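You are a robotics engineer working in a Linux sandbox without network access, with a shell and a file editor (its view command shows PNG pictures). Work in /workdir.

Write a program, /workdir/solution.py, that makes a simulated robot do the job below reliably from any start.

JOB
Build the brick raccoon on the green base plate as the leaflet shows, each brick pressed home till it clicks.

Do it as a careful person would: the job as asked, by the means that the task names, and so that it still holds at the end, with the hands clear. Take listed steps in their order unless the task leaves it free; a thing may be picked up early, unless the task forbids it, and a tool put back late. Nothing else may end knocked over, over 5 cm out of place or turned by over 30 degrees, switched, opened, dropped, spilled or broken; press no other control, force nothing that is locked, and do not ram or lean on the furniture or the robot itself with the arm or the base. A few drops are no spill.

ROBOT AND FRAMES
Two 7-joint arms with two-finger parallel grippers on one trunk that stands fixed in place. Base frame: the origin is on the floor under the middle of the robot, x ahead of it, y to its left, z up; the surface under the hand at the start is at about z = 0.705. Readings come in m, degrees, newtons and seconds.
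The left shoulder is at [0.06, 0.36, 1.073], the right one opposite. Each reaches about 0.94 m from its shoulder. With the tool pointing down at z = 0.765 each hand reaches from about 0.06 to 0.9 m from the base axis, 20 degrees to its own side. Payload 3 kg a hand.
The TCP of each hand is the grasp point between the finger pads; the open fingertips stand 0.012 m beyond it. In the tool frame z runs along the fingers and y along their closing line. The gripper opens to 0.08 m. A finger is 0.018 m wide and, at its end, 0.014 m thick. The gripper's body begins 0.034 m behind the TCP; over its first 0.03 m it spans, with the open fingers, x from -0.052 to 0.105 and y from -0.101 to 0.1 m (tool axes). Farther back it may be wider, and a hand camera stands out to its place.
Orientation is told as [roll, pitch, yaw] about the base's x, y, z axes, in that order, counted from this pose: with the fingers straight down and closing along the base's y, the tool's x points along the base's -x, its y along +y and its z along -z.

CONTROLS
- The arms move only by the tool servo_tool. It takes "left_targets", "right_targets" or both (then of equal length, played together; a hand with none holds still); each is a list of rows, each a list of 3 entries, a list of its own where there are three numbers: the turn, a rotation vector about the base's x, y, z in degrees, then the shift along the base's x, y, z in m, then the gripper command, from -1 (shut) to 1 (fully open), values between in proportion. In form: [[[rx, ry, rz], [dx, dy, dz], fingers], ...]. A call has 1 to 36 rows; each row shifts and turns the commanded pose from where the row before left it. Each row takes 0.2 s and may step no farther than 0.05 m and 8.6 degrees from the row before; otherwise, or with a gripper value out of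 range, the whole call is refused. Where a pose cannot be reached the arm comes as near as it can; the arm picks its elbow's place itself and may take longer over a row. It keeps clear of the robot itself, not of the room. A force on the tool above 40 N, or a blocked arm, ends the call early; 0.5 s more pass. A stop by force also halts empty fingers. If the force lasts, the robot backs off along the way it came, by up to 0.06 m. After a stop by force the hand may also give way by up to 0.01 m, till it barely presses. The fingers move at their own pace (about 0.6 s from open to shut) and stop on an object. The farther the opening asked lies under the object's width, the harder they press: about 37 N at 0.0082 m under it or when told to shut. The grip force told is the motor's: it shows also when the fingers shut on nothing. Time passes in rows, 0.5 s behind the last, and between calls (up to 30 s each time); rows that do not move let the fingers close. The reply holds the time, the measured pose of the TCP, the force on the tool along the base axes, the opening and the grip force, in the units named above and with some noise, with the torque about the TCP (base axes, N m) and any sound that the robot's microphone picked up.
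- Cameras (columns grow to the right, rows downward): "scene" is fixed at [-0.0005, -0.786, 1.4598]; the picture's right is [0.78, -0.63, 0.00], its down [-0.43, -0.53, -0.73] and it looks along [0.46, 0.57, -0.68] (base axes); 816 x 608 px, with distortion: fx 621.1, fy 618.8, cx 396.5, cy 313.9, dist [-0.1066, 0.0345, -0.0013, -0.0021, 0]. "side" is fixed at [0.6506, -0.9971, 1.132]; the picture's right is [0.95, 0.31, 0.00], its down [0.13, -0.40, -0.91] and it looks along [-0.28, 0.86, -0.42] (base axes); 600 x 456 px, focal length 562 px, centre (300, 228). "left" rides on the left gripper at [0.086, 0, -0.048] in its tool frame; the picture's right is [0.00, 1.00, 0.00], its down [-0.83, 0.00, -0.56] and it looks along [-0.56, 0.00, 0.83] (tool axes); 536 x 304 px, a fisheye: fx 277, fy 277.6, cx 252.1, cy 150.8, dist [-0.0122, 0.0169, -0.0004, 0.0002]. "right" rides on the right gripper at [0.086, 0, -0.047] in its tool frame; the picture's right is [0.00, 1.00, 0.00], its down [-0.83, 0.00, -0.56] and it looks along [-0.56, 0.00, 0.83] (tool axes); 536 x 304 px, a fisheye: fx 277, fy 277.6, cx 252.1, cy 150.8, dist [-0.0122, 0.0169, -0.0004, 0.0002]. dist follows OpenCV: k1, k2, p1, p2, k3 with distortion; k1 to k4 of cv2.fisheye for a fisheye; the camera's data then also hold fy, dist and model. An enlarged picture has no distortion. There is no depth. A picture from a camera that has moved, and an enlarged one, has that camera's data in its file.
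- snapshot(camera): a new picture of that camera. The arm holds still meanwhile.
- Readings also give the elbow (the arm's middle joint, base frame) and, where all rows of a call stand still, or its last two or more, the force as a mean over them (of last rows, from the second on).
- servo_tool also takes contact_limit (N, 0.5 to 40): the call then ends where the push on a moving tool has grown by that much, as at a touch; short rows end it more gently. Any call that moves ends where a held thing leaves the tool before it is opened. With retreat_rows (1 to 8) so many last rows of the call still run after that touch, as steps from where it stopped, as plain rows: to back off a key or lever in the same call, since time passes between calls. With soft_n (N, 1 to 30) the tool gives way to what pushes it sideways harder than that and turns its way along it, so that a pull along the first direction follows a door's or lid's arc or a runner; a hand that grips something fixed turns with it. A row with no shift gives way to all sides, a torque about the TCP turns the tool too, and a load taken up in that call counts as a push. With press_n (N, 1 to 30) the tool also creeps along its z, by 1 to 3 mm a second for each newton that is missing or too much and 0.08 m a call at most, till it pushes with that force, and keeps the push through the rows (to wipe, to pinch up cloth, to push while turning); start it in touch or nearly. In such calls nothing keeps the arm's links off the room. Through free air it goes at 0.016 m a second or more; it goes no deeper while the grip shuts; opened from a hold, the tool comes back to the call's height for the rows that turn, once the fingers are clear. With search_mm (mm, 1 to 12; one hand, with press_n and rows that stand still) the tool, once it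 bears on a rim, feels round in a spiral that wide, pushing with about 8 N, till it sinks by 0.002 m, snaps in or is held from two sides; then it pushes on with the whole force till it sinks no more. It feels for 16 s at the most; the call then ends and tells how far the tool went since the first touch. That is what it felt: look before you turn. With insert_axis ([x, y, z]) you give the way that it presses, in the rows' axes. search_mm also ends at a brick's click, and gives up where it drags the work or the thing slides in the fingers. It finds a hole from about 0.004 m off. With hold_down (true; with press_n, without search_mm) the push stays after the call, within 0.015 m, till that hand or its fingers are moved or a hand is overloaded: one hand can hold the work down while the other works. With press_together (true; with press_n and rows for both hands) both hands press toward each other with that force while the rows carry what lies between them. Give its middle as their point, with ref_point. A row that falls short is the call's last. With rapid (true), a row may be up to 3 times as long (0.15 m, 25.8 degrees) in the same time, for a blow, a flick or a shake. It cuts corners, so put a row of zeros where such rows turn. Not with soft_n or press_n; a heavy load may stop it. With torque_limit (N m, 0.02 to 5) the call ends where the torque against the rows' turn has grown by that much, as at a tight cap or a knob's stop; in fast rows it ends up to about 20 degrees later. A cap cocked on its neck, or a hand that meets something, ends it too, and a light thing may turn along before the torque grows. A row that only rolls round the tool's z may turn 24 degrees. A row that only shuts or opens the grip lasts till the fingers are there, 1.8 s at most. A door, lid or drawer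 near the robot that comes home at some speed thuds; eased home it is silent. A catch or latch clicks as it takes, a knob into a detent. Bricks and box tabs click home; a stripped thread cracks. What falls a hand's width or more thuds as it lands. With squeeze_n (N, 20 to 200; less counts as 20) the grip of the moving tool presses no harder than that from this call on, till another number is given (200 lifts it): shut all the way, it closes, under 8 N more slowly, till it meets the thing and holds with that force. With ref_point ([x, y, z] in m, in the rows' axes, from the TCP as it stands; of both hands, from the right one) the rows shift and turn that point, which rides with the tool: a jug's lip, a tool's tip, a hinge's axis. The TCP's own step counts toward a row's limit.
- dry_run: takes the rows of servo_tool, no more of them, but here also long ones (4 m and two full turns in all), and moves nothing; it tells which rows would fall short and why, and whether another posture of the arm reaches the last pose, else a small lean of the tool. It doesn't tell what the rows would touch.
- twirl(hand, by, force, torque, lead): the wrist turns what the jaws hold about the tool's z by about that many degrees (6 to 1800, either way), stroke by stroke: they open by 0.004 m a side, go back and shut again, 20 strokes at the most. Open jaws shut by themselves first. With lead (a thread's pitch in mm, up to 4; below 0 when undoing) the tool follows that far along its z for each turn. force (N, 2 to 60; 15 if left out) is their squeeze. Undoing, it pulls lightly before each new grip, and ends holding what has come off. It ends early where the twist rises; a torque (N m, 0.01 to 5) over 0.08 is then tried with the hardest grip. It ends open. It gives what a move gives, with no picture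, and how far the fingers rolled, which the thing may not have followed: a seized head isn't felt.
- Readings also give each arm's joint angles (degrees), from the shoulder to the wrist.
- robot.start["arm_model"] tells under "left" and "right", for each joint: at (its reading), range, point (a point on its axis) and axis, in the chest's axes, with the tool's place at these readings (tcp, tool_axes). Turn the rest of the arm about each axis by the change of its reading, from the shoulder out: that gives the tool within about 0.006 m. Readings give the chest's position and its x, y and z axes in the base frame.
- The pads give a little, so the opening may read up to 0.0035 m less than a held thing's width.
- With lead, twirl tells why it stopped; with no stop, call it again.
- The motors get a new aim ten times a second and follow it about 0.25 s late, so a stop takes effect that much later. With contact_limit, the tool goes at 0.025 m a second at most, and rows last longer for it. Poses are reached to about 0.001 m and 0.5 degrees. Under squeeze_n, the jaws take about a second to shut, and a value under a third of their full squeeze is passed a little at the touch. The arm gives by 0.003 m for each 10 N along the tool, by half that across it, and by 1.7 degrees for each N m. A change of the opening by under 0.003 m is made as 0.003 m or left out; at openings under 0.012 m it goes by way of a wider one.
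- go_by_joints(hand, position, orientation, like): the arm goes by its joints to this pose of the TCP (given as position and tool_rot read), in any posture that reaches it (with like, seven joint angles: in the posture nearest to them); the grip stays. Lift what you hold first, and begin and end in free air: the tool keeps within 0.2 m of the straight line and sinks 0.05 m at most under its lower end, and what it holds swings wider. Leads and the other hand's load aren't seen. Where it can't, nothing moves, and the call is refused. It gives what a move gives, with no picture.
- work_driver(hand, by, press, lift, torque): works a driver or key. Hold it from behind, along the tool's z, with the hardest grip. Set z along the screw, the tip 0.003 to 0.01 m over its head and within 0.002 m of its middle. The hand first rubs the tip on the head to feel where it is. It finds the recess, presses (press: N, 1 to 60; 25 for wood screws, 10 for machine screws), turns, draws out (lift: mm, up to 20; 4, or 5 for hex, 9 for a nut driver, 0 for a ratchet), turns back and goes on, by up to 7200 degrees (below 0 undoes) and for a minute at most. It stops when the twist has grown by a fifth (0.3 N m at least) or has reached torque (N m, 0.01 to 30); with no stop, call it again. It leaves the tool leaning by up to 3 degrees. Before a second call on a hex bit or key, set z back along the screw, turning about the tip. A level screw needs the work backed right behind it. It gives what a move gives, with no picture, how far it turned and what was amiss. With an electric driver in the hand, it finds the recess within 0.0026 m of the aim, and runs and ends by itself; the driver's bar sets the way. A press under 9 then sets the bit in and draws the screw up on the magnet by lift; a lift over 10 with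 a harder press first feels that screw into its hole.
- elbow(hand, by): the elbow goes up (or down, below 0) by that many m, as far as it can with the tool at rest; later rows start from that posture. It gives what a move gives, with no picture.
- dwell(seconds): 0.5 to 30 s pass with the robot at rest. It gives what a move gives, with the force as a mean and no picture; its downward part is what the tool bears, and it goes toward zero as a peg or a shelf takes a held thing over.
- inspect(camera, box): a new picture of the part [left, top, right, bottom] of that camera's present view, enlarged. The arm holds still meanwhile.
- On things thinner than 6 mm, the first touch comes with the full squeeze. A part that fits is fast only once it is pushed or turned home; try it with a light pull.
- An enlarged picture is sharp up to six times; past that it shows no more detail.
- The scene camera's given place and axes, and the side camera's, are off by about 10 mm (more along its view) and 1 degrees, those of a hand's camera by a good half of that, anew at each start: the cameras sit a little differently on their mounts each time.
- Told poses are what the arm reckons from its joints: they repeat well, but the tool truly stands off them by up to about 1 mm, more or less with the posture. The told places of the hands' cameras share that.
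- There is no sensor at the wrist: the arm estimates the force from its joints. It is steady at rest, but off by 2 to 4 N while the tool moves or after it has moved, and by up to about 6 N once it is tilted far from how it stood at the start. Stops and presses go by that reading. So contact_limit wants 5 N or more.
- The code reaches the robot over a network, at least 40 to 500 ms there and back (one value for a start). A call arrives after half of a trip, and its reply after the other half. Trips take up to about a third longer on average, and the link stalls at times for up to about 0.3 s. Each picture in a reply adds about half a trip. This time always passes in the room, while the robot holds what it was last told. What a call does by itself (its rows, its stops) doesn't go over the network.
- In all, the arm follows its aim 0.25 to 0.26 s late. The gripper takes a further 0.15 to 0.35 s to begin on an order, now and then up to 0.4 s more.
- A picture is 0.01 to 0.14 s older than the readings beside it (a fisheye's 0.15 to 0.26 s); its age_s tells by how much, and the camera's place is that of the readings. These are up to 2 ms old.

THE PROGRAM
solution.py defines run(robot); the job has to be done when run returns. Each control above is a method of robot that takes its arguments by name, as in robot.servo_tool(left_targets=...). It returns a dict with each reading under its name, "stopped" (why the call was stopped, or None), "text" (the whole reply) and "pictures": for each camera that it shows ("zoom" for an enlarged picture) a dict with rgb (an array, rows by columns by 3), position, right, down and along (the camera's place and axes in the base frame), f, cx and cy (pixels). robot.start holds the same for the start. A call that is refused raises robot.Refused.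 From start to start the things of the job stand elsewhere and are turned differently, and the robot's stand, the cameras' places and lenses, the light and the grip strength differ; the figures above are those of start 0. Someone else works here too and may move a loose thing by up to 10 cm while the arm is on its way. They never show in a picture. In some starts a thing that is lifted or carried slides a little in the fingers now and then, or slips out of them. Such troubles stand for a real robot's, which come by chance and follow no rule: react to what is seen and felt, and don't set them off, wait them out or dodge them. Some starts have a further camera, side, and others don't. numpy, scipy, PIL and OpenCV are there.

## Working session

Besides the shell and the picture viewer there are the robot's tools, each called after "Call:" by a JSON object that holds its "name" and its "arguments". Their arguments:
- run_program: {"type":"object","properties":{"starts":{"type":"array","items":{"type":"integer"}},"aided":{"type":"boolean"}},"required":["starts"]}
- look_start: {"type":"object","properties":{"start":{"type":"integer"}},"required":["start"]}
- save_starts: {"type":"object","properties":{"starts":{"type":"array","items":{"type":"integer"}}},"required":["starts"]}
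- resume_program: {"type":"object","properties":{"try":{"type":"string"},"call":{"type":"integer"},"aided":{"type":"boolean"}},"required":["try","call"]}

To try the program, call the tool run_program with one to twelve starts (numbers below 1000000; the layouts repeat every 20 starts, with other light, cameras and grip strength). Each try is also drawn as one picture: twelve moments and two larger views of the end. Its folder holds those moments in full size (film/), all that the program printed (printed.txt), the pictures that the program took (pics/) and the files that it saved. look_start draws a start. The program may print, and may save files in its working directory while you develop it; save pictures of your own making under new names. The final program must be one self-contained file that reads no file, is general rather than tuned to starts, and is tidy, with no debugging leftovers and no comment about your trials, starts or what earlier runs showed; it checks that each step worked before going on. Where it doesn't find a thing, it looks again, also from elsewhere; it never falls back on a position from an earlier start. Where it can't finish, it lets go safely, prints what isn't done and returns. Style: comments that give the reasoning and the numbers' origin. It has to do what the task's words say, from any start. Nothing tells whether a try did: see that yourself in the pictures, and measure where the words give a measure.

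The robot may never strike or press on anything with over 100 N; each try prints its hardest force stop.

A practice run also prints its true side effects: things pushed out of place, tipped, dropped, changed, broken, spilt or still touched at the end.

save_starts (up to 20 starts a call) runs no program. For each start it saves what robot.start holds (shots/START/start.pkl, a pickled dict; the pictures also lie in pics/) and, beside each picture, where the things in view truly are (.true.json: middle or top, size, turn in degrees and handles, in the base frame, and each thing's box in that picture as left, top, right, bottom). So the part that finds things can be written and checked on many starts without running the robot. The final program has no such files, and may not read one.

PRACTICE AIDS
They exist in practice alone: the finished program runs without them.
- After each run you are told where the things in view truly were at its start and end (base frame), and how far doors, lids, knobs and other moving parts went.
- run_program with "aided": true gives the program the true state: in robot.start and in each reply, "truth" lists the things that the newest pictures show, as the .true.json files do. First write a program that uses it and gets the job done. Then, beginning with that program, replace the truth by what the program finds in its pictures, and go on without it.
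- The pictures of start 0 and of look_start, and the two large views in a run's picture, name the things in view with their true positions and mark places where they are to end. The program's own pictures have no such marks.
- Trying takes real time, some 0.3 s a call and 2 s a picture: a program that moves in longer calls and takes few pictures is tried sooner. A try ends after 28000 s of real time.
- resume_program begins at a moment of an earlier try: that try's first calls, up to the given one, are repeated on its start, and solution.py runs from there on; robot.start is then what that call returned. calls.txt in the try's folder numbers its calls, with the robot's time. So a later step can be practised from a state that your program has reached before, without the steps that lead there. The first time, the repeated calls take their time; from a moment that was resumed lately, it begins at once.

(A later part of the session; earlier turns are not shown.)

Call:
{"name": "run_program", "arguments": {"starts": [0], "aided": true}}

```text
start 0: the program ran to its end; ended at 4 s after 5 calls; force stops 0; side effects: none; picture: runs/002_start0/film.png
truly, at the start (base frame, m): green base plate middle [0.493, -0.032, 0.71], turned -173.0 degrees; black two-by-three brick middle [0.528, -0.317, 0.722], turned -102.0 degrees; black two-by-three brick middle [0.343, -0.54, 0.717], turned -131.0 degrees; grey two-by-two brick middle [0.479, 0.221, 0.722], turned 87.0 degrees; grey two-by-six brick middle [0.344, -0.103, 0.717], turned -93.0 degrees; black two-by-two brick middle [0.401, 0.326, 0.722], turned 68.0 degrees; grey two-by-two brick middle [0.538, 0.461, 0.717], turned 53.0 degrees; white two-by-two brick middle [0.534, -0.559, 0.717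], turned 149.0 degrees; grey two-by-two brick middle [0.528, -0.422, 0.722], turned -105.0 degrees; grey two-by-two brick middle [0.414, -0.14, 0.717], turned 142.0 degrees; grey two-by-two sloped brick middle [0.457, 0.409, 0.717], turned -2.0 degrees; white two-by-two brick middle [0.439, 0.476, 0.717], turned -57.0 degrees; grey two-by-two sloped brick middle [0.466, -0.433, 0.722], turned -163.0 degrees; black two-by-two sloped brick middle [0.444, -0.351, 0.722], turned 61.0 degrees; white two-by-six brick middle [0.542, 0.191, 0.722], turned -89.0 degrees; black two-by-two brick middle [0.542, -0.374, 0.722], turned 90.0 degrees
truly, at the end (base frame, m): green base plate middle [0.493, -0.032, 0.71], turned -173.0 degrees; black two-by-three brick middle [0.528, -0.317, 0.722], turned -102.0 degrees; black two-by-three brick middle [0.343, -0.54, 0.717], turned -131.0 degrees; grey two-by-two brick middle [0.479, 0.221, 0.722], turned 87.0 degrees; grey two-by-six brick middle [0.344, -0.103, 0.717], turned -93.0 degrees; black two-by-two brick middle [0.401, 0.326, 0.722], turned 68.0 degrees; grey two-by-two brick middle [0.538, 0.461, 0.717], turned 53.0 degrees; white two-by-two brick middle [0.534, -0.559, 0.717], turned 149.0 degrees; grey two-by-two brick middle [0.528, -0.422, 0.722], turned -105.0 degrees; grey two-by-two brick middle [0.414, -0.14, 0.717], turned 142.0 degrees; grey two-by-two sloped brick middle [0.457, 0.409, 0.717], turned -2.0 degrees; white two-by-two brick middle [0.439, 0.476, 0.717], turned -57.0 degrees; grey two-by-two sloped brick middle [0.466, -0.433, 0.722], turned -163.0 degrees; black two-by-two sloped brick middle [0.444, -0.351, 0.722], turned 61.0 degrees; white two-by-six brick middle [0.542, 0.191, 0.722], turned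 -89.0 degrees; black two-by-two brick middle [0.542, -0.374, 0.722], turned 90.0 degrees
 536, 3)}
[{'name': 'green base plate', 'centre': [0.493, -0.032, 0.71], 'size': [0.16, 0.096, 0.011], 'yaw': -173.0, 'tilt': 0, 'foot_top_z': [0.705, 0.716]}, {'name': 'black two-by-three brick', 'centre': [0.528, -0.317, 0.722], 'size': [0.048, 0.032, 0.023], 'yaw': -102.0, 'tilt': 0, 'foot_top_z': [0.71, 0.733]}, {'name': 'black two-by-three brick', 'centre': [0.343, -0.54, 0.717], 'size': [0.048, 0.032, 0.023], 'yaw': -131.0, 'tilt': 0, 'foot_top_z': [0.705, 0.728]}, {'name': 'grey two-by-two brick', 'centre': [0.479, 0.221, 0.722], 'size': [0.032, 0.032, 0.023], 'yaw': 87.0, 'tilt': 0, 'foot_top_z': [0.71, 0.733]}, {'name': 'grey two-by-six brick', 'centre': [0.344, -0.103, 0.717], 'size': [0.096, 0.032, 0.023], 'yaw': -93.0, 'tilt': 0, 'foot_top_z': [0.705, 0.728]}, {'name': 'black two-by-two brick', 'centre': [0.401, 0.326, 0.722], 'size': [0.032, 0.032, 0.023], 'yaw': 68.0, 'tilt': 0, 'foot_top_z': [0.71, 0.733]}, {'name': 'grey two-by-two brick', 'centre': [0.538, 0.461, 0.717], 'size': [0.032, 0.032, 0.023], 'yaw': 53.0, 'tilt': 0, 'foot_top_z': [0.705, 0.728]}, {'name': 'white two-by-two brick', 'centre': [0.534, -0.559, 0.717], 'size': [0.032, 0.032, 0.023], 'yaw': 149.0, 'tilt': 0, 'foot_top_z': [0.705, 0.728]}, {'name': 'grey two-by-two brick', 'centre': [0.528, -0.422, 0.722], 'size': [0.032, 0.032, 0.023], 'yaw': -105.0, 'tilt': 0, 'foot_top_z': [0.71, 0.733]}, {'name': 'grey two-by-two brick', 'centre': [0.414, -0.14, 0.717], 'size': [0.032, 0.032, 0.023], 'yaw': 142.0, 'tilt': 0, 'foot_top_z': [0.705, 0.728]}, {'name': 'grey two-by-two sloped brick', 'centre': [0.457, 0.409, 0.717], 'size': [0.032, 0.032, 0.023], 'yaw': -2.0, 'tilt': 0, 'foot_top_z': [0.705, 0.728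]}, {'name': 'white two-by-two brick', 'centre': [0.439, 0.476, 0.717], 'size': [0.032, 0.032, 0.023], 'yaw': -57.0, 'tilt': 0, 'foot_top_z': [0.705, 0.728]}, {'name': 'grey two-by-two sloped brick', 'centre': [0.466, -0.433, 0.722], 'size': [0.032, 0.032, 0.023], 'yaw': -163.0, 'tilt': 0, 'foot_top_z': [0.71, 0.733]}, {'name': 'black two-by-two sloped brick', 'centre': [0.444, -0.351, 0.722], 'size': [0.032, 0.032, 0.023], 'yaw': 61.0, 'tilt': 0, 'foot_top_z': [0.71, 0.733]}, {'name': 'white two-by-six brick', 'centre': [0.542, 0.191, 0.722], 'size': [0.096, 0.032, 0.023], 'yaw': -89.0, 'tilt': 0, 'foot_top_z': [0.71, 0.733]}, {'name': 'black two-by-two brick', 'centre': [0.542, -0.374, 0.722], 'size': [0.032, 0.032, 0.023], 'yaw': 90.0, 'tilt': 0, 'foot_top_z': [0.71, 0.733]}]
```

```bash
cd /workdir; ls -R runs | head -50; cat runs/002_start0/printed.txt | cut -c1-600; cat runs/002_start0/calls.txt
```

```text
runs:
002_start0

runs/002_start0:
calls.txt
film
film.png
pics
printed.txt
solution.py

runs/002_start0/film:
00_0s.png
01_0s.png
02_0s.png
03_0s.png
04_0s.png
05_0s.png
06_4s.png
07_4s.png
08_4s.png
09_4s.png
10_4s.png
11_4s.png

runs/002_start0/pics:
000_left.json
000_left.png
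000_right.json
000_right.png
000_scene.json
000_scene.png
000_side.json
000_side.png
001_zoom.json
001_zoom.png
003_left.json
003_left.png
004_zoom.json
004_zoom.png
005_zoom.json
005_zoom.png
['Refused', 'start']
2.80 times; it has an f, cx and cy of its own
{'position': array([-5.0000e-04, -7.8600e-01,  1.4598e+00]), 'right': array([ 0.779, -0.627,  0.   ]), 'down': array([-0.4253, -0.5285, -0.7347]), 'along': array([ 0.4606,  0.5724, -0.6784]), 'f': 1738.9, 'cx': 396.8, 'cy': 757.1, 'age_s': 0.039, 'rgb': (606, 816, 3)}
time: 3.1
left_position: [0.4531, 0.1289, 0.9252]
left_tool_rot: [0.0, -30.1, -0.3]
left_ft_force: [-0.1, 0.5, -0.5]
left_wrist_torque: [0.08, -0.09, 0.2]
left_grip_width: 0.08
left_grasp_force: 0.0
left_joint angles: [11.8, -4.2, 13.9, 152.9, -72.5, 12.1, 95.0]
left_elbow: [0.111, 0.329, 1.394]
right_position: [0.5284, -0.4488, 1.0352]
right_tool_rot: [0.0, 0.0, 0.0]
right_ft_force: [0.6, 1.2, 0.3]
right_wrist_torque: [-0.05, 0.12, -0.06]
right_grip_width: 0.08
right_grasp_force: 0.0
right_joint angles: [-11.2, -9.6, 0.4, 135.2, 0.1, 54.5, -10.8]
right_elbow: [0.0879, -0.3649, 1.3981]
left joints allow a turn about the tool's z of: [300.0, -20.0]
chest position: [-0.0, -0.0001, 1.0729]
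chest axes: [[1.0, 0.0, 0.0], [0.0, 1.0, 0.0], [0.0, 0.0, 1.0]]
dict_keys(['stopped', 'text', 'time', 'left_position', 'left_tool_rot', 'left_ft_force', 'left_wrist_torque', 'left_grip_width', 'left_grasp_force', 'left_joint angles', 'left_elbow', 'right_position', 'right_tool_rot', 'right_ft_force', 'right_wrist_torque', 'right_grip_width', 'right_grasp_force', 'right_joint angles', 'right_elbow', "left joints allow a turn about the tool's z of", 'chest position', 'chest axes', 'truth', 'pictures'])
dict_keys([])
taken
1.41 times; it has an f, cx and cy of its own
{'position': array([0.3545, 0.1295, 0.9234]), 'right': array([6.1e-03, 1.0e+00, 1.0e-04]), 'down': array([ 0.4376, -0.0027,  0.8992]), 'along': array([ 0.8992, -0.0054, -0.4376]), 'f': 390.4, 'cx': 227.6, 'cy': 390.5, 'age_s': 0.198, 'rgb': (536, 536, 3)}
1.41 times; it has an f, cx and cy of its own
{'position': array([0.3545, 0.1294, 0.9235]), 'right': array([6.e-03, 1.e+00, 1.e-04]), 'down': array([ 0.4376, -0.0027,  0.8992]), 'along': array([ 0.8992, -0.0054, -0.4376]), 'f': 391.6, 'cx': 227.6, 'cy': 172.8, 'age_s': 0.19, 'rgb': (536, 536, 3)}
[{'name': 'green base plate', 'centre': [0.493, -0.032, 0.71], 'size': [0.16, 0.096, 0.011], 'yaw': -173.0, 'tilt': 0, 'foot_top_z': [0.705, 0.716]}, {'name': 'black two-by-three brick', 'centre': [0.528, -0.317, 0.722], 'size': [0.048, 0.032, 0.023], 'yaw': -102.0, 'tilt': 0, 'foot_top_z': [0.71, 0.733]}, {'name': 'black two-by-three brick', 'centre': [0.343, -0.54, 0.717], 'size': [0.048, 0.032, 0.023], 'yaw': -131.0, 'tilt': 0, 'foot_top_z': [0.705, 0.728]}, {'name': 'grey two-by-two brick', 'centre': [0.479, 0.221, 0.722], 'size': [0.032, 0.032, 0.023], 'yaw': 87.0, 'tilt': 0, 'foot_top_z'
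1 0.2 s inspect
2 3.1 s servo_tool
3 3.4 s snapshot
4 3.7 s inspect
5 4.1 s inspect
```

View /workdir/runs/002_start0/pics/001_zoom.png

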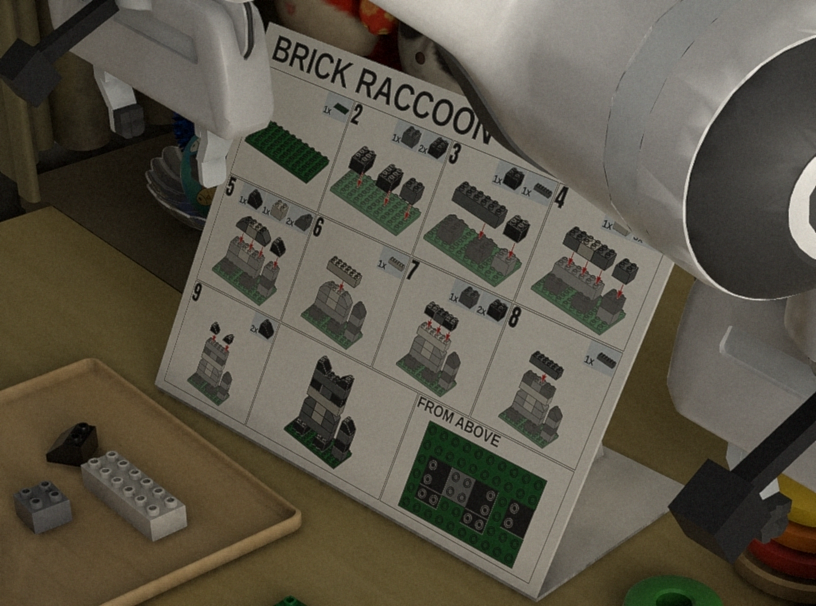

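View /workdir/runs/002_start0/pics/003_left.png

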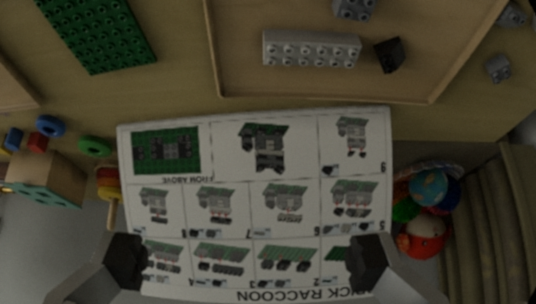

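View /workdir/runs/002_start0/pics/004_zoom.png

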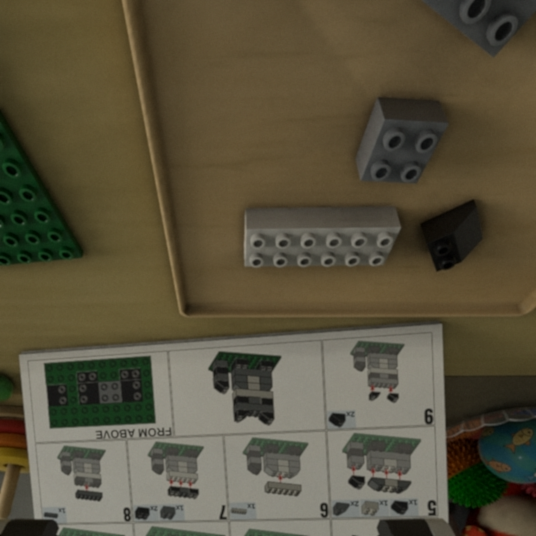

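```bash
cd /workdir; cat > solution.py <<'EOF'
import numpy as np, cv2
def run(robot):
    rows=[[[0,-3.0,0],[-0.012,-0.002,-0.008],1]]*10
    r=robot.servo_tool(left_targets=rows)
    r=robot.servo_tool(left_targets=[[[0,-1.0,0],[0,0,0.008],1]]*10)
    r=robot.snapshot(camera='left')
    for y in (70,115,160,205):
        for x in (130,190,250,310):
            r=robot.inspect(camera='left',box=[x-5,y-10,x+70,y+65])
EOF
```

```text
(no output)
```

Call:
{"name": "run_program", "arguments": {"starts": [0], "aided": true}}

```text
start 0: the program ran to its end; ended at 12 s after 19 calls; force stops 0; side effects: none; picture: runs/003_start0/film.png
truly, at the start (base frame, m): green base plate middle [0.493, -0.032, 0.71], turned -173.0 degrees; black two-by-three brick middle [0.528, -0.317, 0.722], turned -102.0 degrees; black two-by-three brick middle [0.343, -0.54, 0.717], turned -131.0 degrees; grey two-by-two brick middle [0.479, 0.221, 0.722], turned 87.0 degrees; grey two-by-six brick middle [0.344, -0.103, 0.717], turned -93.0 degrees; black two-by-two brick middle [0.401, 0.326, 0.722], turned 68.0 degrees; grey two-by-two brick middle [0.538, 0.461, 0.717], turned 53.0 degrees; white two-by-two brick middle [0.534, -0.559, 0.717], turned 149.0 degrees; grey two-by-two brick middle [0.528, -0.422, 0.722], turned -105.0 degrees; grey two-by-two brick middle [0.414, -0.14, 0.717], turned 142.0 degrees; grey two-by-two sloped brick middle [0.457, 0.409, 0.717], turned -2.0 degrees; white two-by-two brick middle [0.439, 0.476, 0.717], turned -57.0 degrees; grey two-by-two sloped brick middle [0.466, -0.433, 0.722], turned -163.0 degrees; black two-by-two sloped brick middle [0.444, -0.351, 0.722], turned 61.0 degrees; white two-by-six brick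 middle [0.542, 0.191, 0.722], turned -89.0 degrees; black two-by-two brick middle [0.542, -0.374, 0.722], turned 90.0 degrees
truly, at the end (base frame, m): green base plate middle [0.493, -0.032, 0.71], turned -173.0 degrees; black two-by-three brick middle [0.528, -0.317, 0.722], turned -102.0 degrees; black two-by-three brick middle [0.343, -0.54, 0.717], turned -131.0 degrees; grey two-by-two brick middle [0.479, 0.221, 0.722], turned 87.0 degrees; grey two-by-six brick middle [0.344, -0.103, 0.717], turned -93.0 degrees; black two-by-two brick middle [0.401, 0.326, 0.722], turned 68.0 degrees; grey two-by-two brick middle [0.538, 0.461, 0.717], turned 53.0 degrees; white two-by-two brick middle [0.534, -0.559, 0.717], turned 149.0 degrees; grey two-by-two brick middle [0.528, -0.422, 0.722], turned -105.0 degrees; grey two-by-two brick middle [0.414, -0.14, 0.717], turned 142.0 degrees; grey two-by-two sloped brick middle [0.457, 0.409, 0.717], turned -2.0 degrees; white two-by-two brick middle [0.439, 0.476, 0.717], turned -57.0 degrees; grey two-by-two sloped brick middle [0.466, -0.433, 0.722], turned -163.0 degrees; black two-by-two sloped brick middle [0.444, -0.351, 0.722], turned 61.0 degrees; white two-by-six brick middle [0.542, 0.191, 0.722], turned -89.0 degrees; black two-by-two brick middle [0.542, -0.374, 0.722], turned 90.0 degrees
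```

```bash
cd /workdir; ls runs/003_start0/pics; python3 -c "
import cv2,numpy as np,glob
fs=sorted(glob.glob('runs/003_start0/pics/*zoom.png'))
ims=[cv2.resize(cv2.imread(f),(400,400),interpolation=cv2.INTER_AREA) for f in fs]
im=np.vstack([np.hstack(ims[4*i:4*i+4]) for i in range(4)])[::-1,::-1]
cv2.imwrite('view/leaf.png',np.clip(im*1.5,0,255).astype(np.uint8))
"
```

```text
000_left.json
000_left.png
000_right.json
000_right.png
000_scene.json
000_scene.png
000_side.json
000_side.png
004_left.json
004_left.png
005_zoom.json
005_zoom.png
006_zoom.json
006_zoom.png
007_zoom.json
007_zoom.png
008_zoom.json
008_zoom.png
009_zoom.json
009_zoom.png
010_zoom.json
010_zoom.png
011_zoom.json
011_zoom.png
012_zoom.json
012_zoom.png
013_zoom.json
013_zoom.png
014_zoom.json
014_zoom.png
015_zoom.json
015_zoom.png
016_zoom.json
016_zoom.png
017_zoom.json
017_zoom.png
018_zoom.json
018_zoom.png
020_zoom.json
020_zoom.png
021_zoom.json
021_zoom.png
```

View /workdir/view/leaf.png

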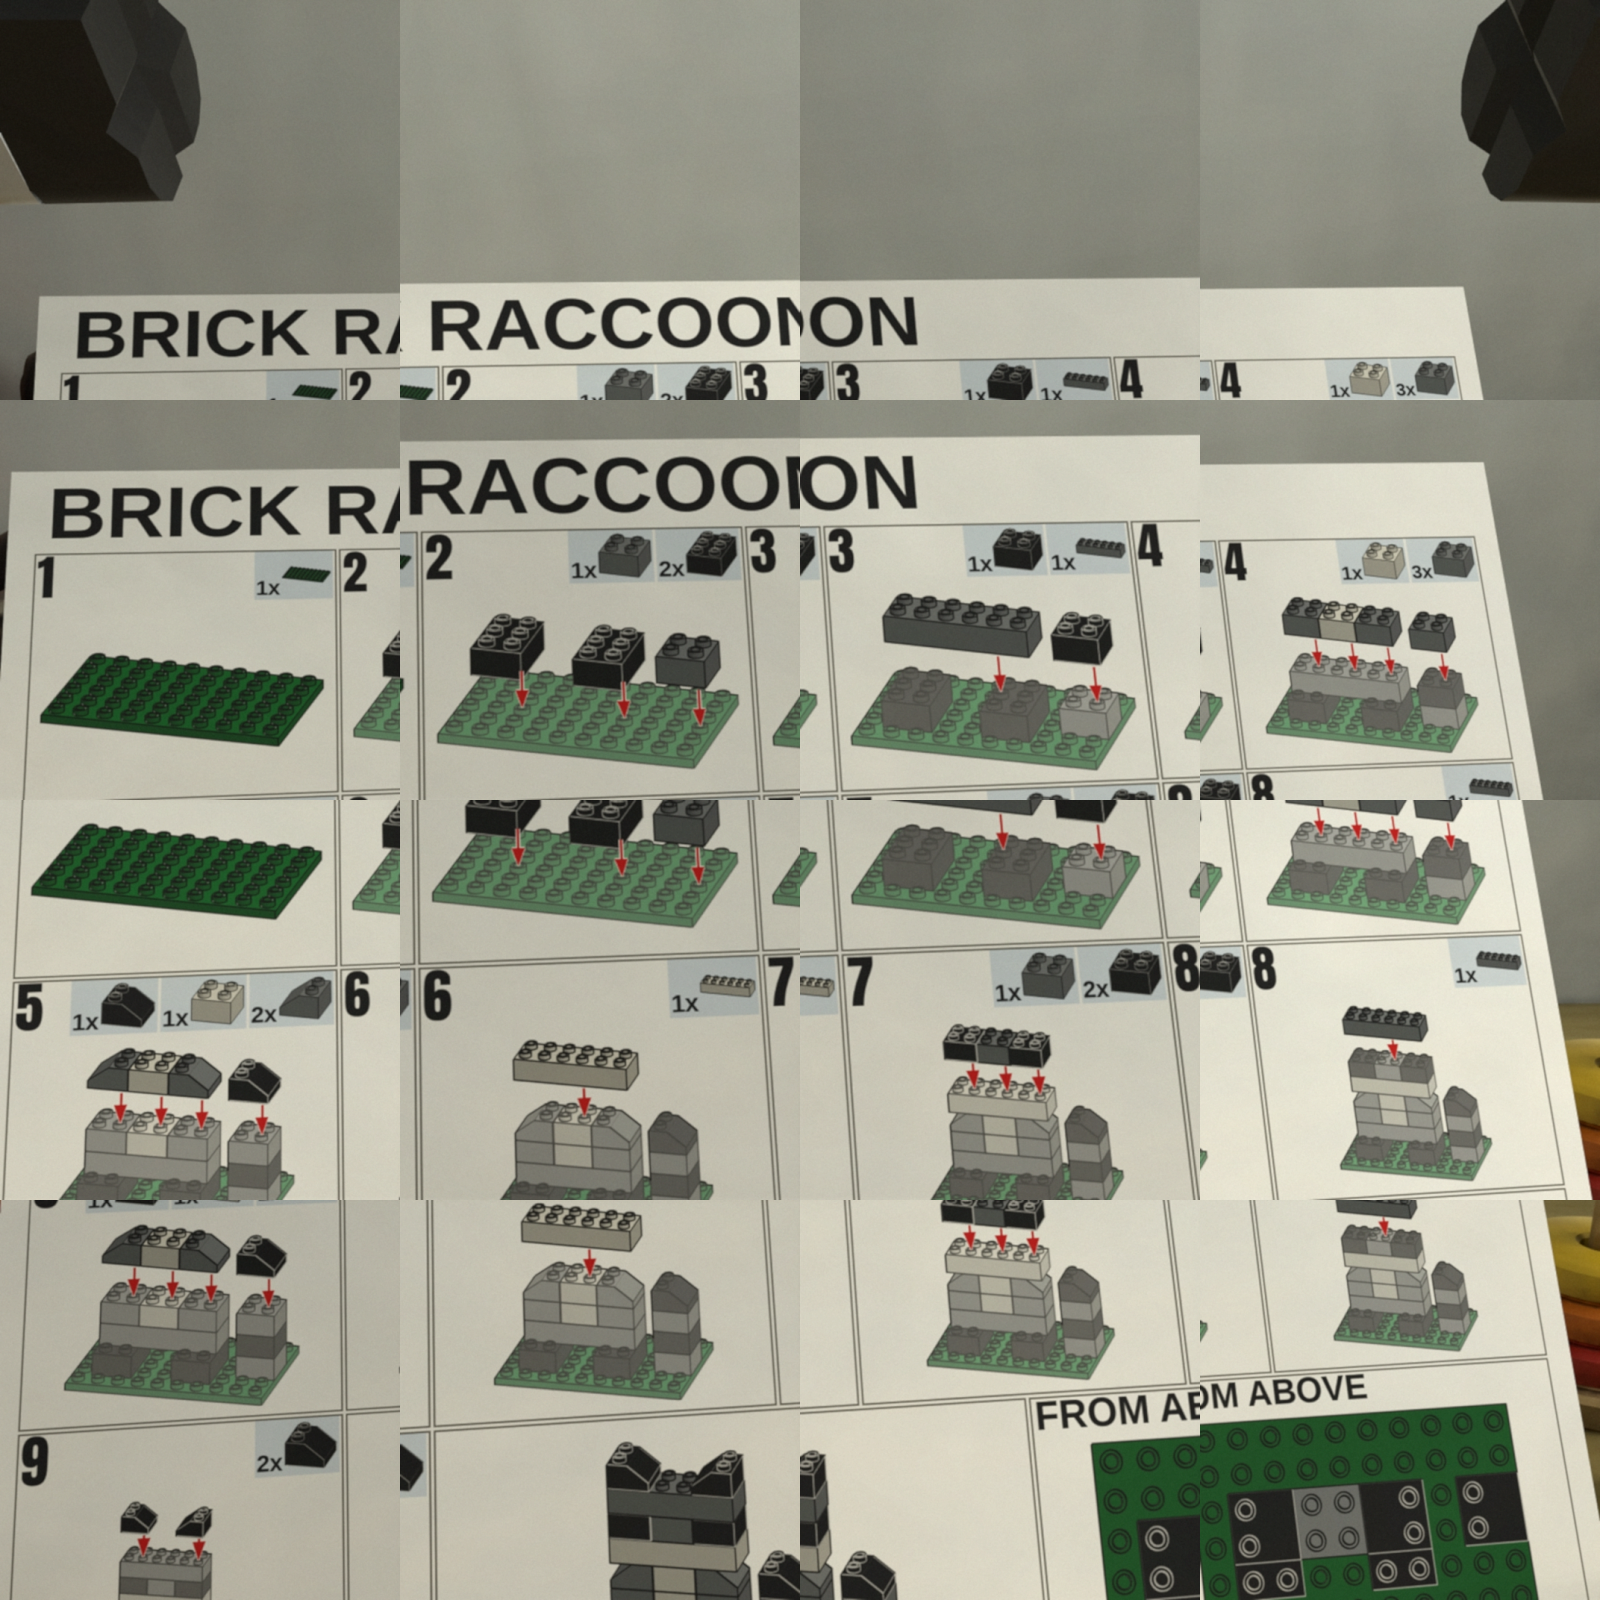

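```bash
cd /workdir; python3 -c "
import cv2,numpy as np
ims=[cv2.imread(f'shots/{s}/pics/000_scene.png') for s in range(4,20)]
ims=[cv2.resize(i,(490,365),interpolation=cv2.INTER_AREA) for i in ims]
cv2.imwrite('view/scenesA.png',np.vstack([np.hstack(ims[4*i:4*i+4]) for i in range(4)]))
"
cat > solution.py <<'EOF'
import numpy as np, cv2
def run(robot):
    rows=[[[0,-3.0,0],[-0.012,-0.002,-0.008],1]]*10
    r=robot.servo_tool(left_targets=rows)
    r=robot.servo_tool(left_targets=[[[0,-1.0,0],[0,0,0.008],1]]*10)
    r=robot.inspect(camera='left',box=[125,25,205,105])
    r=robot.inspect(camera='left',box=[205,25,295,105])
    r=robot.inspect(camera='left',box=[290,25,370,105])
EOF
```

```text
(no output)
```

View /workdir/view/scenesA.png

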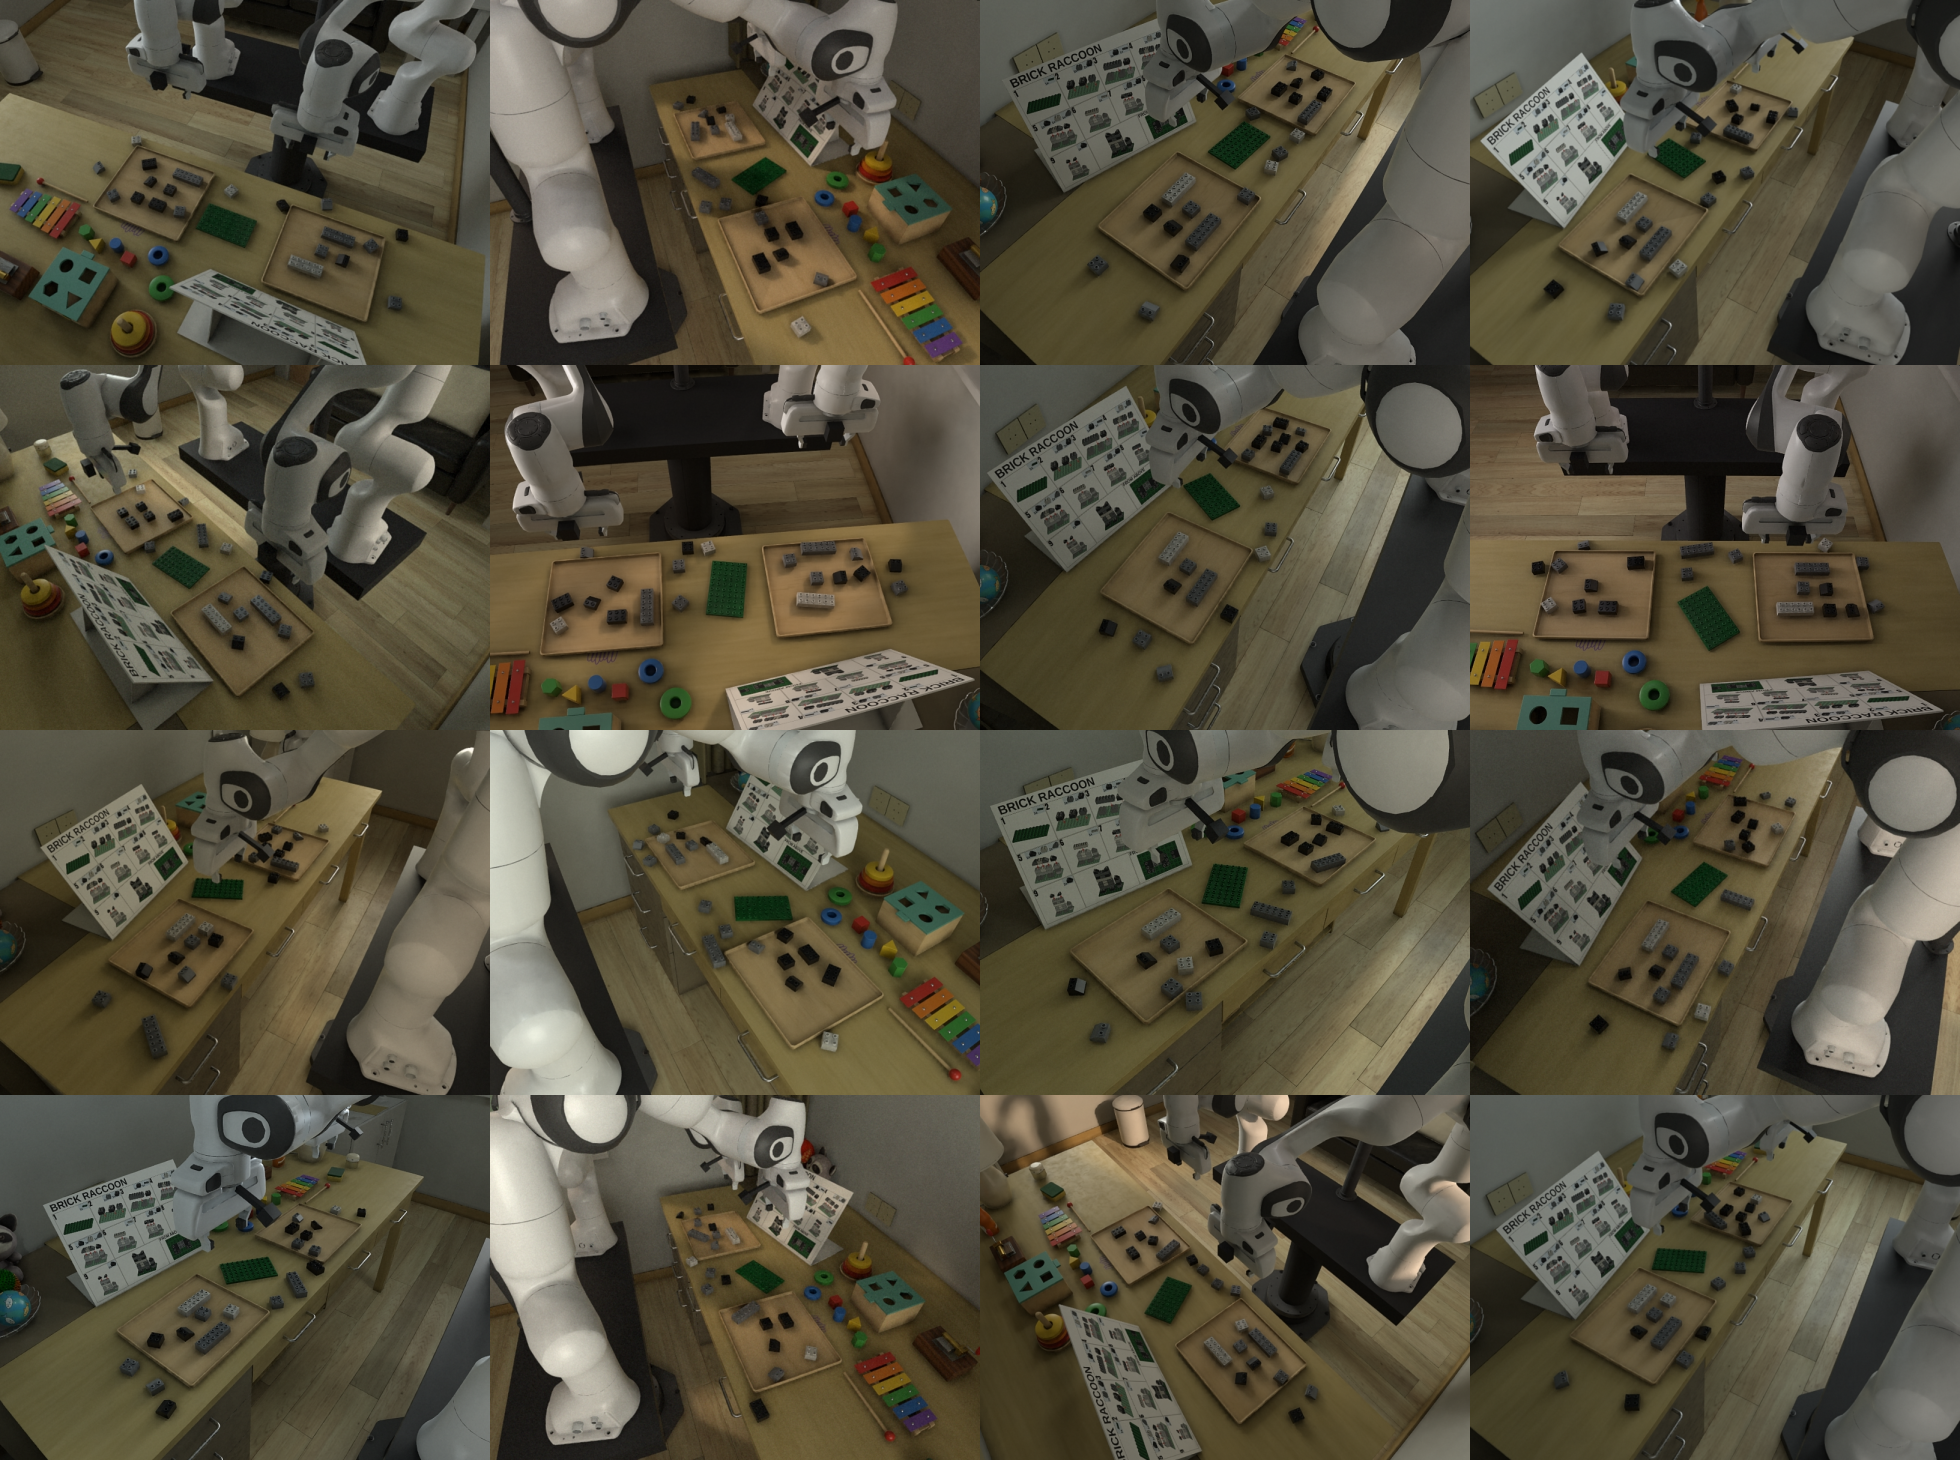

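Call:
{"name": "run_program", "arguments": {"starts": [0], "aided": true}}

```text
start 0: the program ran to its end; ended at 7 s after 5 calls; force stops 0; side effects: none; picture: runs/004_start0/film.png
truly, at the start (base frame, m): green base plate middle [0.493, -0.032, 0.71], turned -173.0 degrees; black two-by-three brick middle [0.528, -0.317, 0.722], turned -102.0 degrees; black two-by-three brick middle [0.343, -0.54, 0.717], turned -131.0 degrees; grey two-by-two brick middle [0.479, 0.221, 0.722], turned 87.0 degrees; grey two-by-six brick middle [0.344, -0.103, 0.717], turned -93.0 degrees; black two-by-two brick middle [0.401, 0.326, 0.722], turned 68.0 degrees; grey two-by-two brick middle [0.538, 0.461, 0.717], turned 53.0 degrees; white two-by-two brick middle [0.534, -0.559, 0.717], turned 149.0 degrees; grey two-by-two brick middle [0.528, -0.422, 0.722], turned -105.0 degrees; grey two-by-two brick middle [0.414, -0.14, 0.717], turned 142.0 degrees; grey two-by-two sloped brick middle [0.457, 0.409, 0.717], turned -2.0 degrees; white two-by-two brick middle [0.439, 0.476, 0.717], turned -57.0 degrees; grey two-by-two sloped brick middle [0.466, -0.433, 0.722], turned -163.0 degrees; black two-by-two sloped brick middle [0.444, -0.351, 0.722], turned 61.0 degrees; white two-by-six brick middle [0.542, 0.191, 0.722], turned -89.0 degrees; black two-by-two brick middle [0.542, -0.374, 0.722], turned 90.0 degrees
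truly, at the end (base frame, m): green base plate middle [0.493, -0.032, 0.71], turned -173.0 degrees; black two-by-three brick middle [0.528, -0.317, 0.722], turned -102.0 degrees; black two-by-three brick middle [0.343, -0.54, 0.717], turned -131.0 degrees; grey two-by-two brick middle [0.479, 0.221, 0.722], turned 87.0 degrees; grey two-by-six brick middle [0.344, -0.103, 0.717], turned -93.0 degrees; black two-by-two brick middle [0.401, 0.326, 0.722], turned 68.0 degrees; grey two-by-two brick middle [0.538, 0.461, 0.717], turned 53.0 degrees; white two-by-two brick middle [0.534, -0.559, 0.717], turned 149.0 degrees; grey two-by-two brick middle [0.528, -0.422, 0.722], turned -105.0 degrees; grey two-by-two brick middle [0.414, -0.14, 0.717], turned 142.0 degrees; grey two-by-two sloped brick middle [0.457, 0.409, 0.717], turned -2.0 degrees; white two-by-two brick middle [0.439, 0.476, 0.717], turned -57.0 degrees; grey two-by-two sloped brick middle [0.466, -0.433, 0.722], turned -163.0 degrees; black two-by-two sloped brick middle [0.444, -0.351, 0.722], turned 61.0 degrees; white two-by-six brick middle [0.542, 0.191, 0.722], turned -89.0 degrees; black two-by-two brick middle [0.542, -0.374, 0.722], turned 90.0 degrees
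```

```bash
cd /workdir; python3 -c "
import cv2,numpy as np,glob
fs=sorted(glob.glob('runs/004_start0/pics/*zoom.png'))
ims=[cv2.imread(f) for f in fs]
im=np.hstack(ims)[::-1,::-1]
cv2.imwrite('view/leaf2.png',np.clip(im*1.5,0,255).astype(np.uint8))
"
```

```text
(no output)
```

View /workdir/view/leaf2.png

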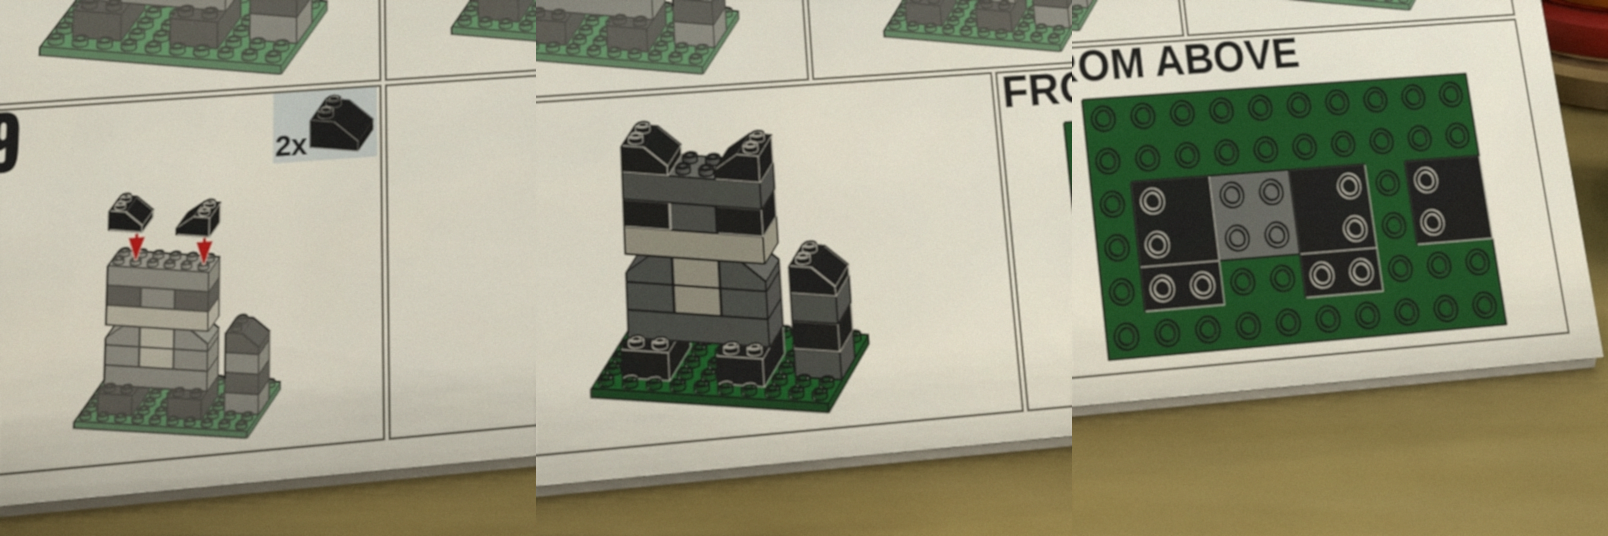

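```bash
cd /workdir; mkdir -p dev; cat > dev/explib.py <<'EOF'
import numpy as np, cv2, pickle, time
from scipy.spatial.transform import Rotation as Rot
R0=np.diag([-1.,1,-1])
def tool_R(rpy): return Rot.from_euler('xyz',rpy,degrees=True).as_matrix()@R0
class Arm:
    def __init__(s,robot,hand):
        s.r=robot; s.h=hand; s.g=1.0; s.upd(robot.start)
    def upd(s,r):
        s.last=r
        s.p=np.array(r[s.h+'_position']); s.rpy=np.array(r[s.h+'_tool_rot']); s.R=tool_R(s.rpy)
        return r
    def rows(s,rows,tag='',**kw):
        r=s.upd(s.r.servo_tool(**{s.h+'_targets':rows},**kw))
        extra=[l for l in r['text'].split('\n') if not l.startswith(('left_','right_','chest','time'))]
        print(tag,'t',r['time'],s.p,s.rpy,'F',r[s.h+'_ft_force'],'T',r[s.h+'_wrist_torque'],'w',r[s.h+'_grip_width'],r[s.h+'_grasp_force'],'stop',r['stopped'],extra)
        return r
    def move(s,p,rpy,g=None,step=0.04,tag='',**kw):
        if g is not None: s.g=g
        d=np.array(p)-s.p
        rv=Rot.from_matrix(tool_R(rpy)@s.R.T).as_rotvec(degrees=True)
        n=int(max(1,np.ceil(np.linalg.norm(d)/step),np.ceil(np.linalg.norm(rv)/8)))
        rows=[[list(rv/n),list(d/n),s.g]]*n
        for i in range(0,n,36): r=s.rows(rows[i:i+36],tag,**kw)
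        return r
    def grip(s,g,n=1,**kw):
        s.g=g
        return s.rows([[[0,0,0],[0,0,0],g]]*n,'grip',**kw)
    def zoom(s,box):
        return s.r.inspect(camera=s.h,box=box)['pictures']['zoom']
def wrap(a,m=360): return (a+m/2)%m-m/2
EOF
cat > dev/e1.py <<'EOF'
def run(robot):
    np.set_printoptions(precision=4,suppress=True)
    A=Arm(robot,'right'); L=Arm(robot,'left')
    L.move([0.35,0.45,1.05],[0,0,0])
    T=robot.start['truth']
    pl=T[0]; b=T[2]
    c=np.array(b['centre']); yaw=wrap(b['yaw']+90,180)
    A.move([c[0],c[1],0.95],[0,0,yaw],tag='over')
    A.move([c[0],c[1],0.80],[0,0,yaw],tag='over')
    A.zoom([172,100,332,260])
    A.move([c[0],c[1],0.76],[0,0,yaw],tag='over')
    robot.snapshot(camera='right')
    A.move([c[0],c[1],0.705+0.018],[0,0,yaw],step=0.01,tag='down')
    A.zoom([172,180,332,304])
    A.grip(-1)
    A.zoom([172,180,332,304])
    A.move([c[0],c[1],0.80],[0,0,yaw],tag='up')
    py=wrap(pl['yaw'],180); a=np.radians(py)
    q=np.array(pl['centre'][:2])+np.array([[np.cos(a),-np.sin(a)],[np.sin(a),np.cos(a)]])@[0.016,-0.008]
    A.move([q[0],q[1],0.80],[0,0,py],tag='carry')
    robot.snapshot(camera='right')
    A.zoom([150,100,354,304])
    A.move([q[0],q[1],0.716+0.018+0.01],[0,0,py],tag='low')
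    A.zoom([150,100,354,304])
    A.move([q[0],q[1],0.716+0.018+0.002],[0,0,py],tag='low')
    A.rows([[[0,0,0],[0,0,0],-1]]*3,'still')
    for i in range(14):
        r=A.rows([[[0,0,0],[0,0,-0.001],-1]]+[[[0,0,0],[0,0,0],-1]]*3,'step')
    print(r['text'])
    A.zoom([150,100,354,304])
    A.grip(1)
    A.move([q[0],q[1],0.80],[0,0,py],tag='up')
    r=robot.inspect(camera='right',box=[150,50,354,254])
    print(r['truth'][:3])
EOF
cat dev/explib.py dev/e1.py > solution.py
```

```text
(no output)
```

Call:
{"name": "run_program", "arguments": {"starts": [0], "aided": true}}

```text
start 0: the program ran to its end; ended at 48 s after 36 calls; force stops 0; side effects: none; picture: runs/005_start0/film.png
truly, at the start (base frame, m): green base plate middle [0.493, -0.032, 0.71], turned -173.0 degrees; black two-by-three brick middle [0.528, -0.317, 0.722], turned -102.0 degrees; black two-by-three brick middle [0.343, -0.54, 0.717], turned -131.0 degrees; grey two-by-two brick middle [0.479, 0.221, 0.722], turned 87.0 degrees; grey two-by-six brick middle [0.344, -0.103, 0.717], turned -93.0 degrees; black two-by-two brick middle [0.401, 0.326, 0.722], turned 68.0 degrees; grey two-by-two brick middle [0.538, 0.461, 0.717], turned 53.0 degrees; white two-by-two brick middle [0.534, -0.559, 0.717], turned 149.0 degrees; grey two-by-two brick middle [0.528, -0.422, 0.722], turned -105.0 degrees; grey two-by-two brick middle [0.414, -0.14, 0.717], turned 142.0 degrees; grey two-by-two sloped brick middle [0.457, 0.409, 0.717], turned -2.0 degrees; white two-by-two brick middle [0.439, 0.476, 0.717], turned -57.0 degrees; grey two-by-two sloped brick middle [0.466, -0.433, 0.722], turned -163.0 degrees; black two-by-two sloped brick middle [0.444, -0.351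, 0.722], turned 61.0 degrees; white two-by-six brick middle [0.542, 0.191, 0.722], turned -89.0 degrees; black two-by-two brick middle [0.542, -0.374, 0.722], turned 90.0 degrees
truly, at the end (base frame, m): green base plate middle [0.494, -0.034, 0.71], turned -173.0 degrees; black two-by-three brick middle [0.528, -0.317, 0.722], turned -102.0 degrees; black two-by-three brick middle [0.51, -0.04, 0.724], turned -83.0 degrees; grey two-by-two brick middle [0.479, 0.221, 0.722], turned 87.0 degrees; grey two-by-six brick middle [0.344, -0.103, 0.717], turned -93.0 degrees; black two-by-two brick middle [0.401, 0.326, 0.722], turned 68.0 degrees; grey two-by-two brick middle [0.538, 0.461, 0.717], turned 53.0 degrees; white two-by-two brick middle [0.534, -0.559, 0.717], turned 149.0 degrees; grey two-by-two brick middle [0.528, -0.422, 0.722], turned -105.0 degrees; grey two-by-two brick middle [0.414, -0.14, 0.717], turned 142.0 degrees; grey two-by-two sloped brick middle [0.457, 0.409, 0.717], turned -2.0 degrees; white two-by-two brick middle [0.439, 0.476, 0.717], turned -57.0 degrees; grey two-by-two sloped brick middle [0.466, -0.433, 0.722], turned -163.0 degrees; black two-by-two sloped brick middle [0.444, -0.351, 0.722], turned 61.0 degrees; white two-by-six brick middle [0.542, 0.191, 0.722], turned -89.0 degrees; black two-by-two brick middle [0.542, -0.374, 0.722], turned 90.0 degrees
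out the tool's z of: [130.0, -280.0]"]
step t 39.5 [ 0.5105 -0.0382  0.7318] [-0.1 -0.1  6.8] F [-2.5, -1.7, 15.0] T [-0.24, 0.25, 0.1] w 0.0469 36.9 stop None ["right joints allow a turn about the tool's z of: [130.0, -280.0]"]
step t 41.0 [ 0.5105 -0.0382  0.7317] [ 0.  -0.1  6.8] F [-2.5, -1.1, 16.7] T [-0.28, 0.23, 0.06] w 0.0469 36.7 stop None ["right joints allow a turn about the tool's z of: [130.0, -280.0]"]
step t 42.6 [ 0.5105 -0.0381  0.7298] [ 0.  -0.1  6.8] F [-1.7, -1.8, 14.0] T [-0.12, 0.27, 0.08] w 0.0469 37.1 stop None ["right joints allow a turn about the tool's z of: [130.0, -280.0]"]
step t 44.1 [ 0.5105 -0.0381  0.7297] [ 0.  -0.2  6.8] F [-2.2, -2.1, 15.8] T [-0.17, 0.26, 0.05] w 0.0469 37.4 stop None ["right joints allow a turn about the tool's z of: [130.0, -280.0]"]
time: 44.1
left_position: [0.3502, 0.4502, 1.0494]
left_tool_rot: [0.0, 0.0, -0.1]
left_ft_force: [-0.7, -1.9, 0.1]
left_mean force: [-0.77, -1.98, 0.23]
left_wrist_torque: [0.16, -0.03, 0.0]
left_grip_width: 0.08
left_grasp_force: 0.1
left_joint angles: [-1.9, -46.1, -14.7, 161.3, -11.8, 64.4, -7.2]
left_elbow: [-0.113, 0.3749, 1.3499]
right_position: [0.5105, -0.0381, 0.7297]
right_tool_rot: [0.0, -0.2, 6.8]
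right_ft_force: [-2.2, -2.1, 15.8]
right_mean force: [-2.19, -2.17, 15.78]
right_wrist_torque: [-0.17, 0.26, 0.05]
right_grip_width: 0.0469
right_grasp_force: 37.4
right_joint angles: [26.8, 38.5, 7.2, 122.2, -13.5, 20.0, 38.3]
right_elbow: [0.2881, -0.233, 1.2689]
right joints allow a turn about the tool's z of: [130.0, -280.0]
chest position: [-0.0002, -0.0001, 1.0729]
chest axes: [[1.0, 0.0, 0.0003], [0.0, 1.0, 0.0], [-0.0003, 0.0, 1.0]]
grip t 46.3 [ 0.5102 -0.0382  0.7296] [-0.1  0.   6.8] F [2.0, -0.2, 0.0] T [-0.07, 0.32, 0.09] w 0.0799 0.0 stop None ["right joints allow a turn about the tool's z of: [130.0, -280.0]"]
up t 47.5 [ 0.5095 -0.0389  0.7928] [-0.1 -0.1  6.8] F [2.0, 0.0, -0.8] T [-0.02, 0.22, -0.08] w 0.0799 0.0 stop None ["right joints allow a turn about the tool's z of: [130.0, -280.0]"]
[{'name': 'green base plate', 'centre': [0.494, -0.034, 0.71], 'size': [0.16, 0.096, 0.011], 'yaw': -173.0, 'tilt': 0, 'foot_top_z': [0.705, 0.716]}, {'name': 'black two-by-three brick', 'centre': [0.528, -0.317, 0.722], 'size': [0.048, 0.032, 0.023], 'yaw': -102.0, 'tilt': 0, 'foot_top_z': [0.71, 0.733]}, {'name': 'black two-by-three brick', 'centre': [0.51, -0.04, 0.724], 'size': [0.048, 0.032, 0.023], 'yaw': -83.0, 'tilt': 0, 'foot_top_z': [0.712, 0.736]}]
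```

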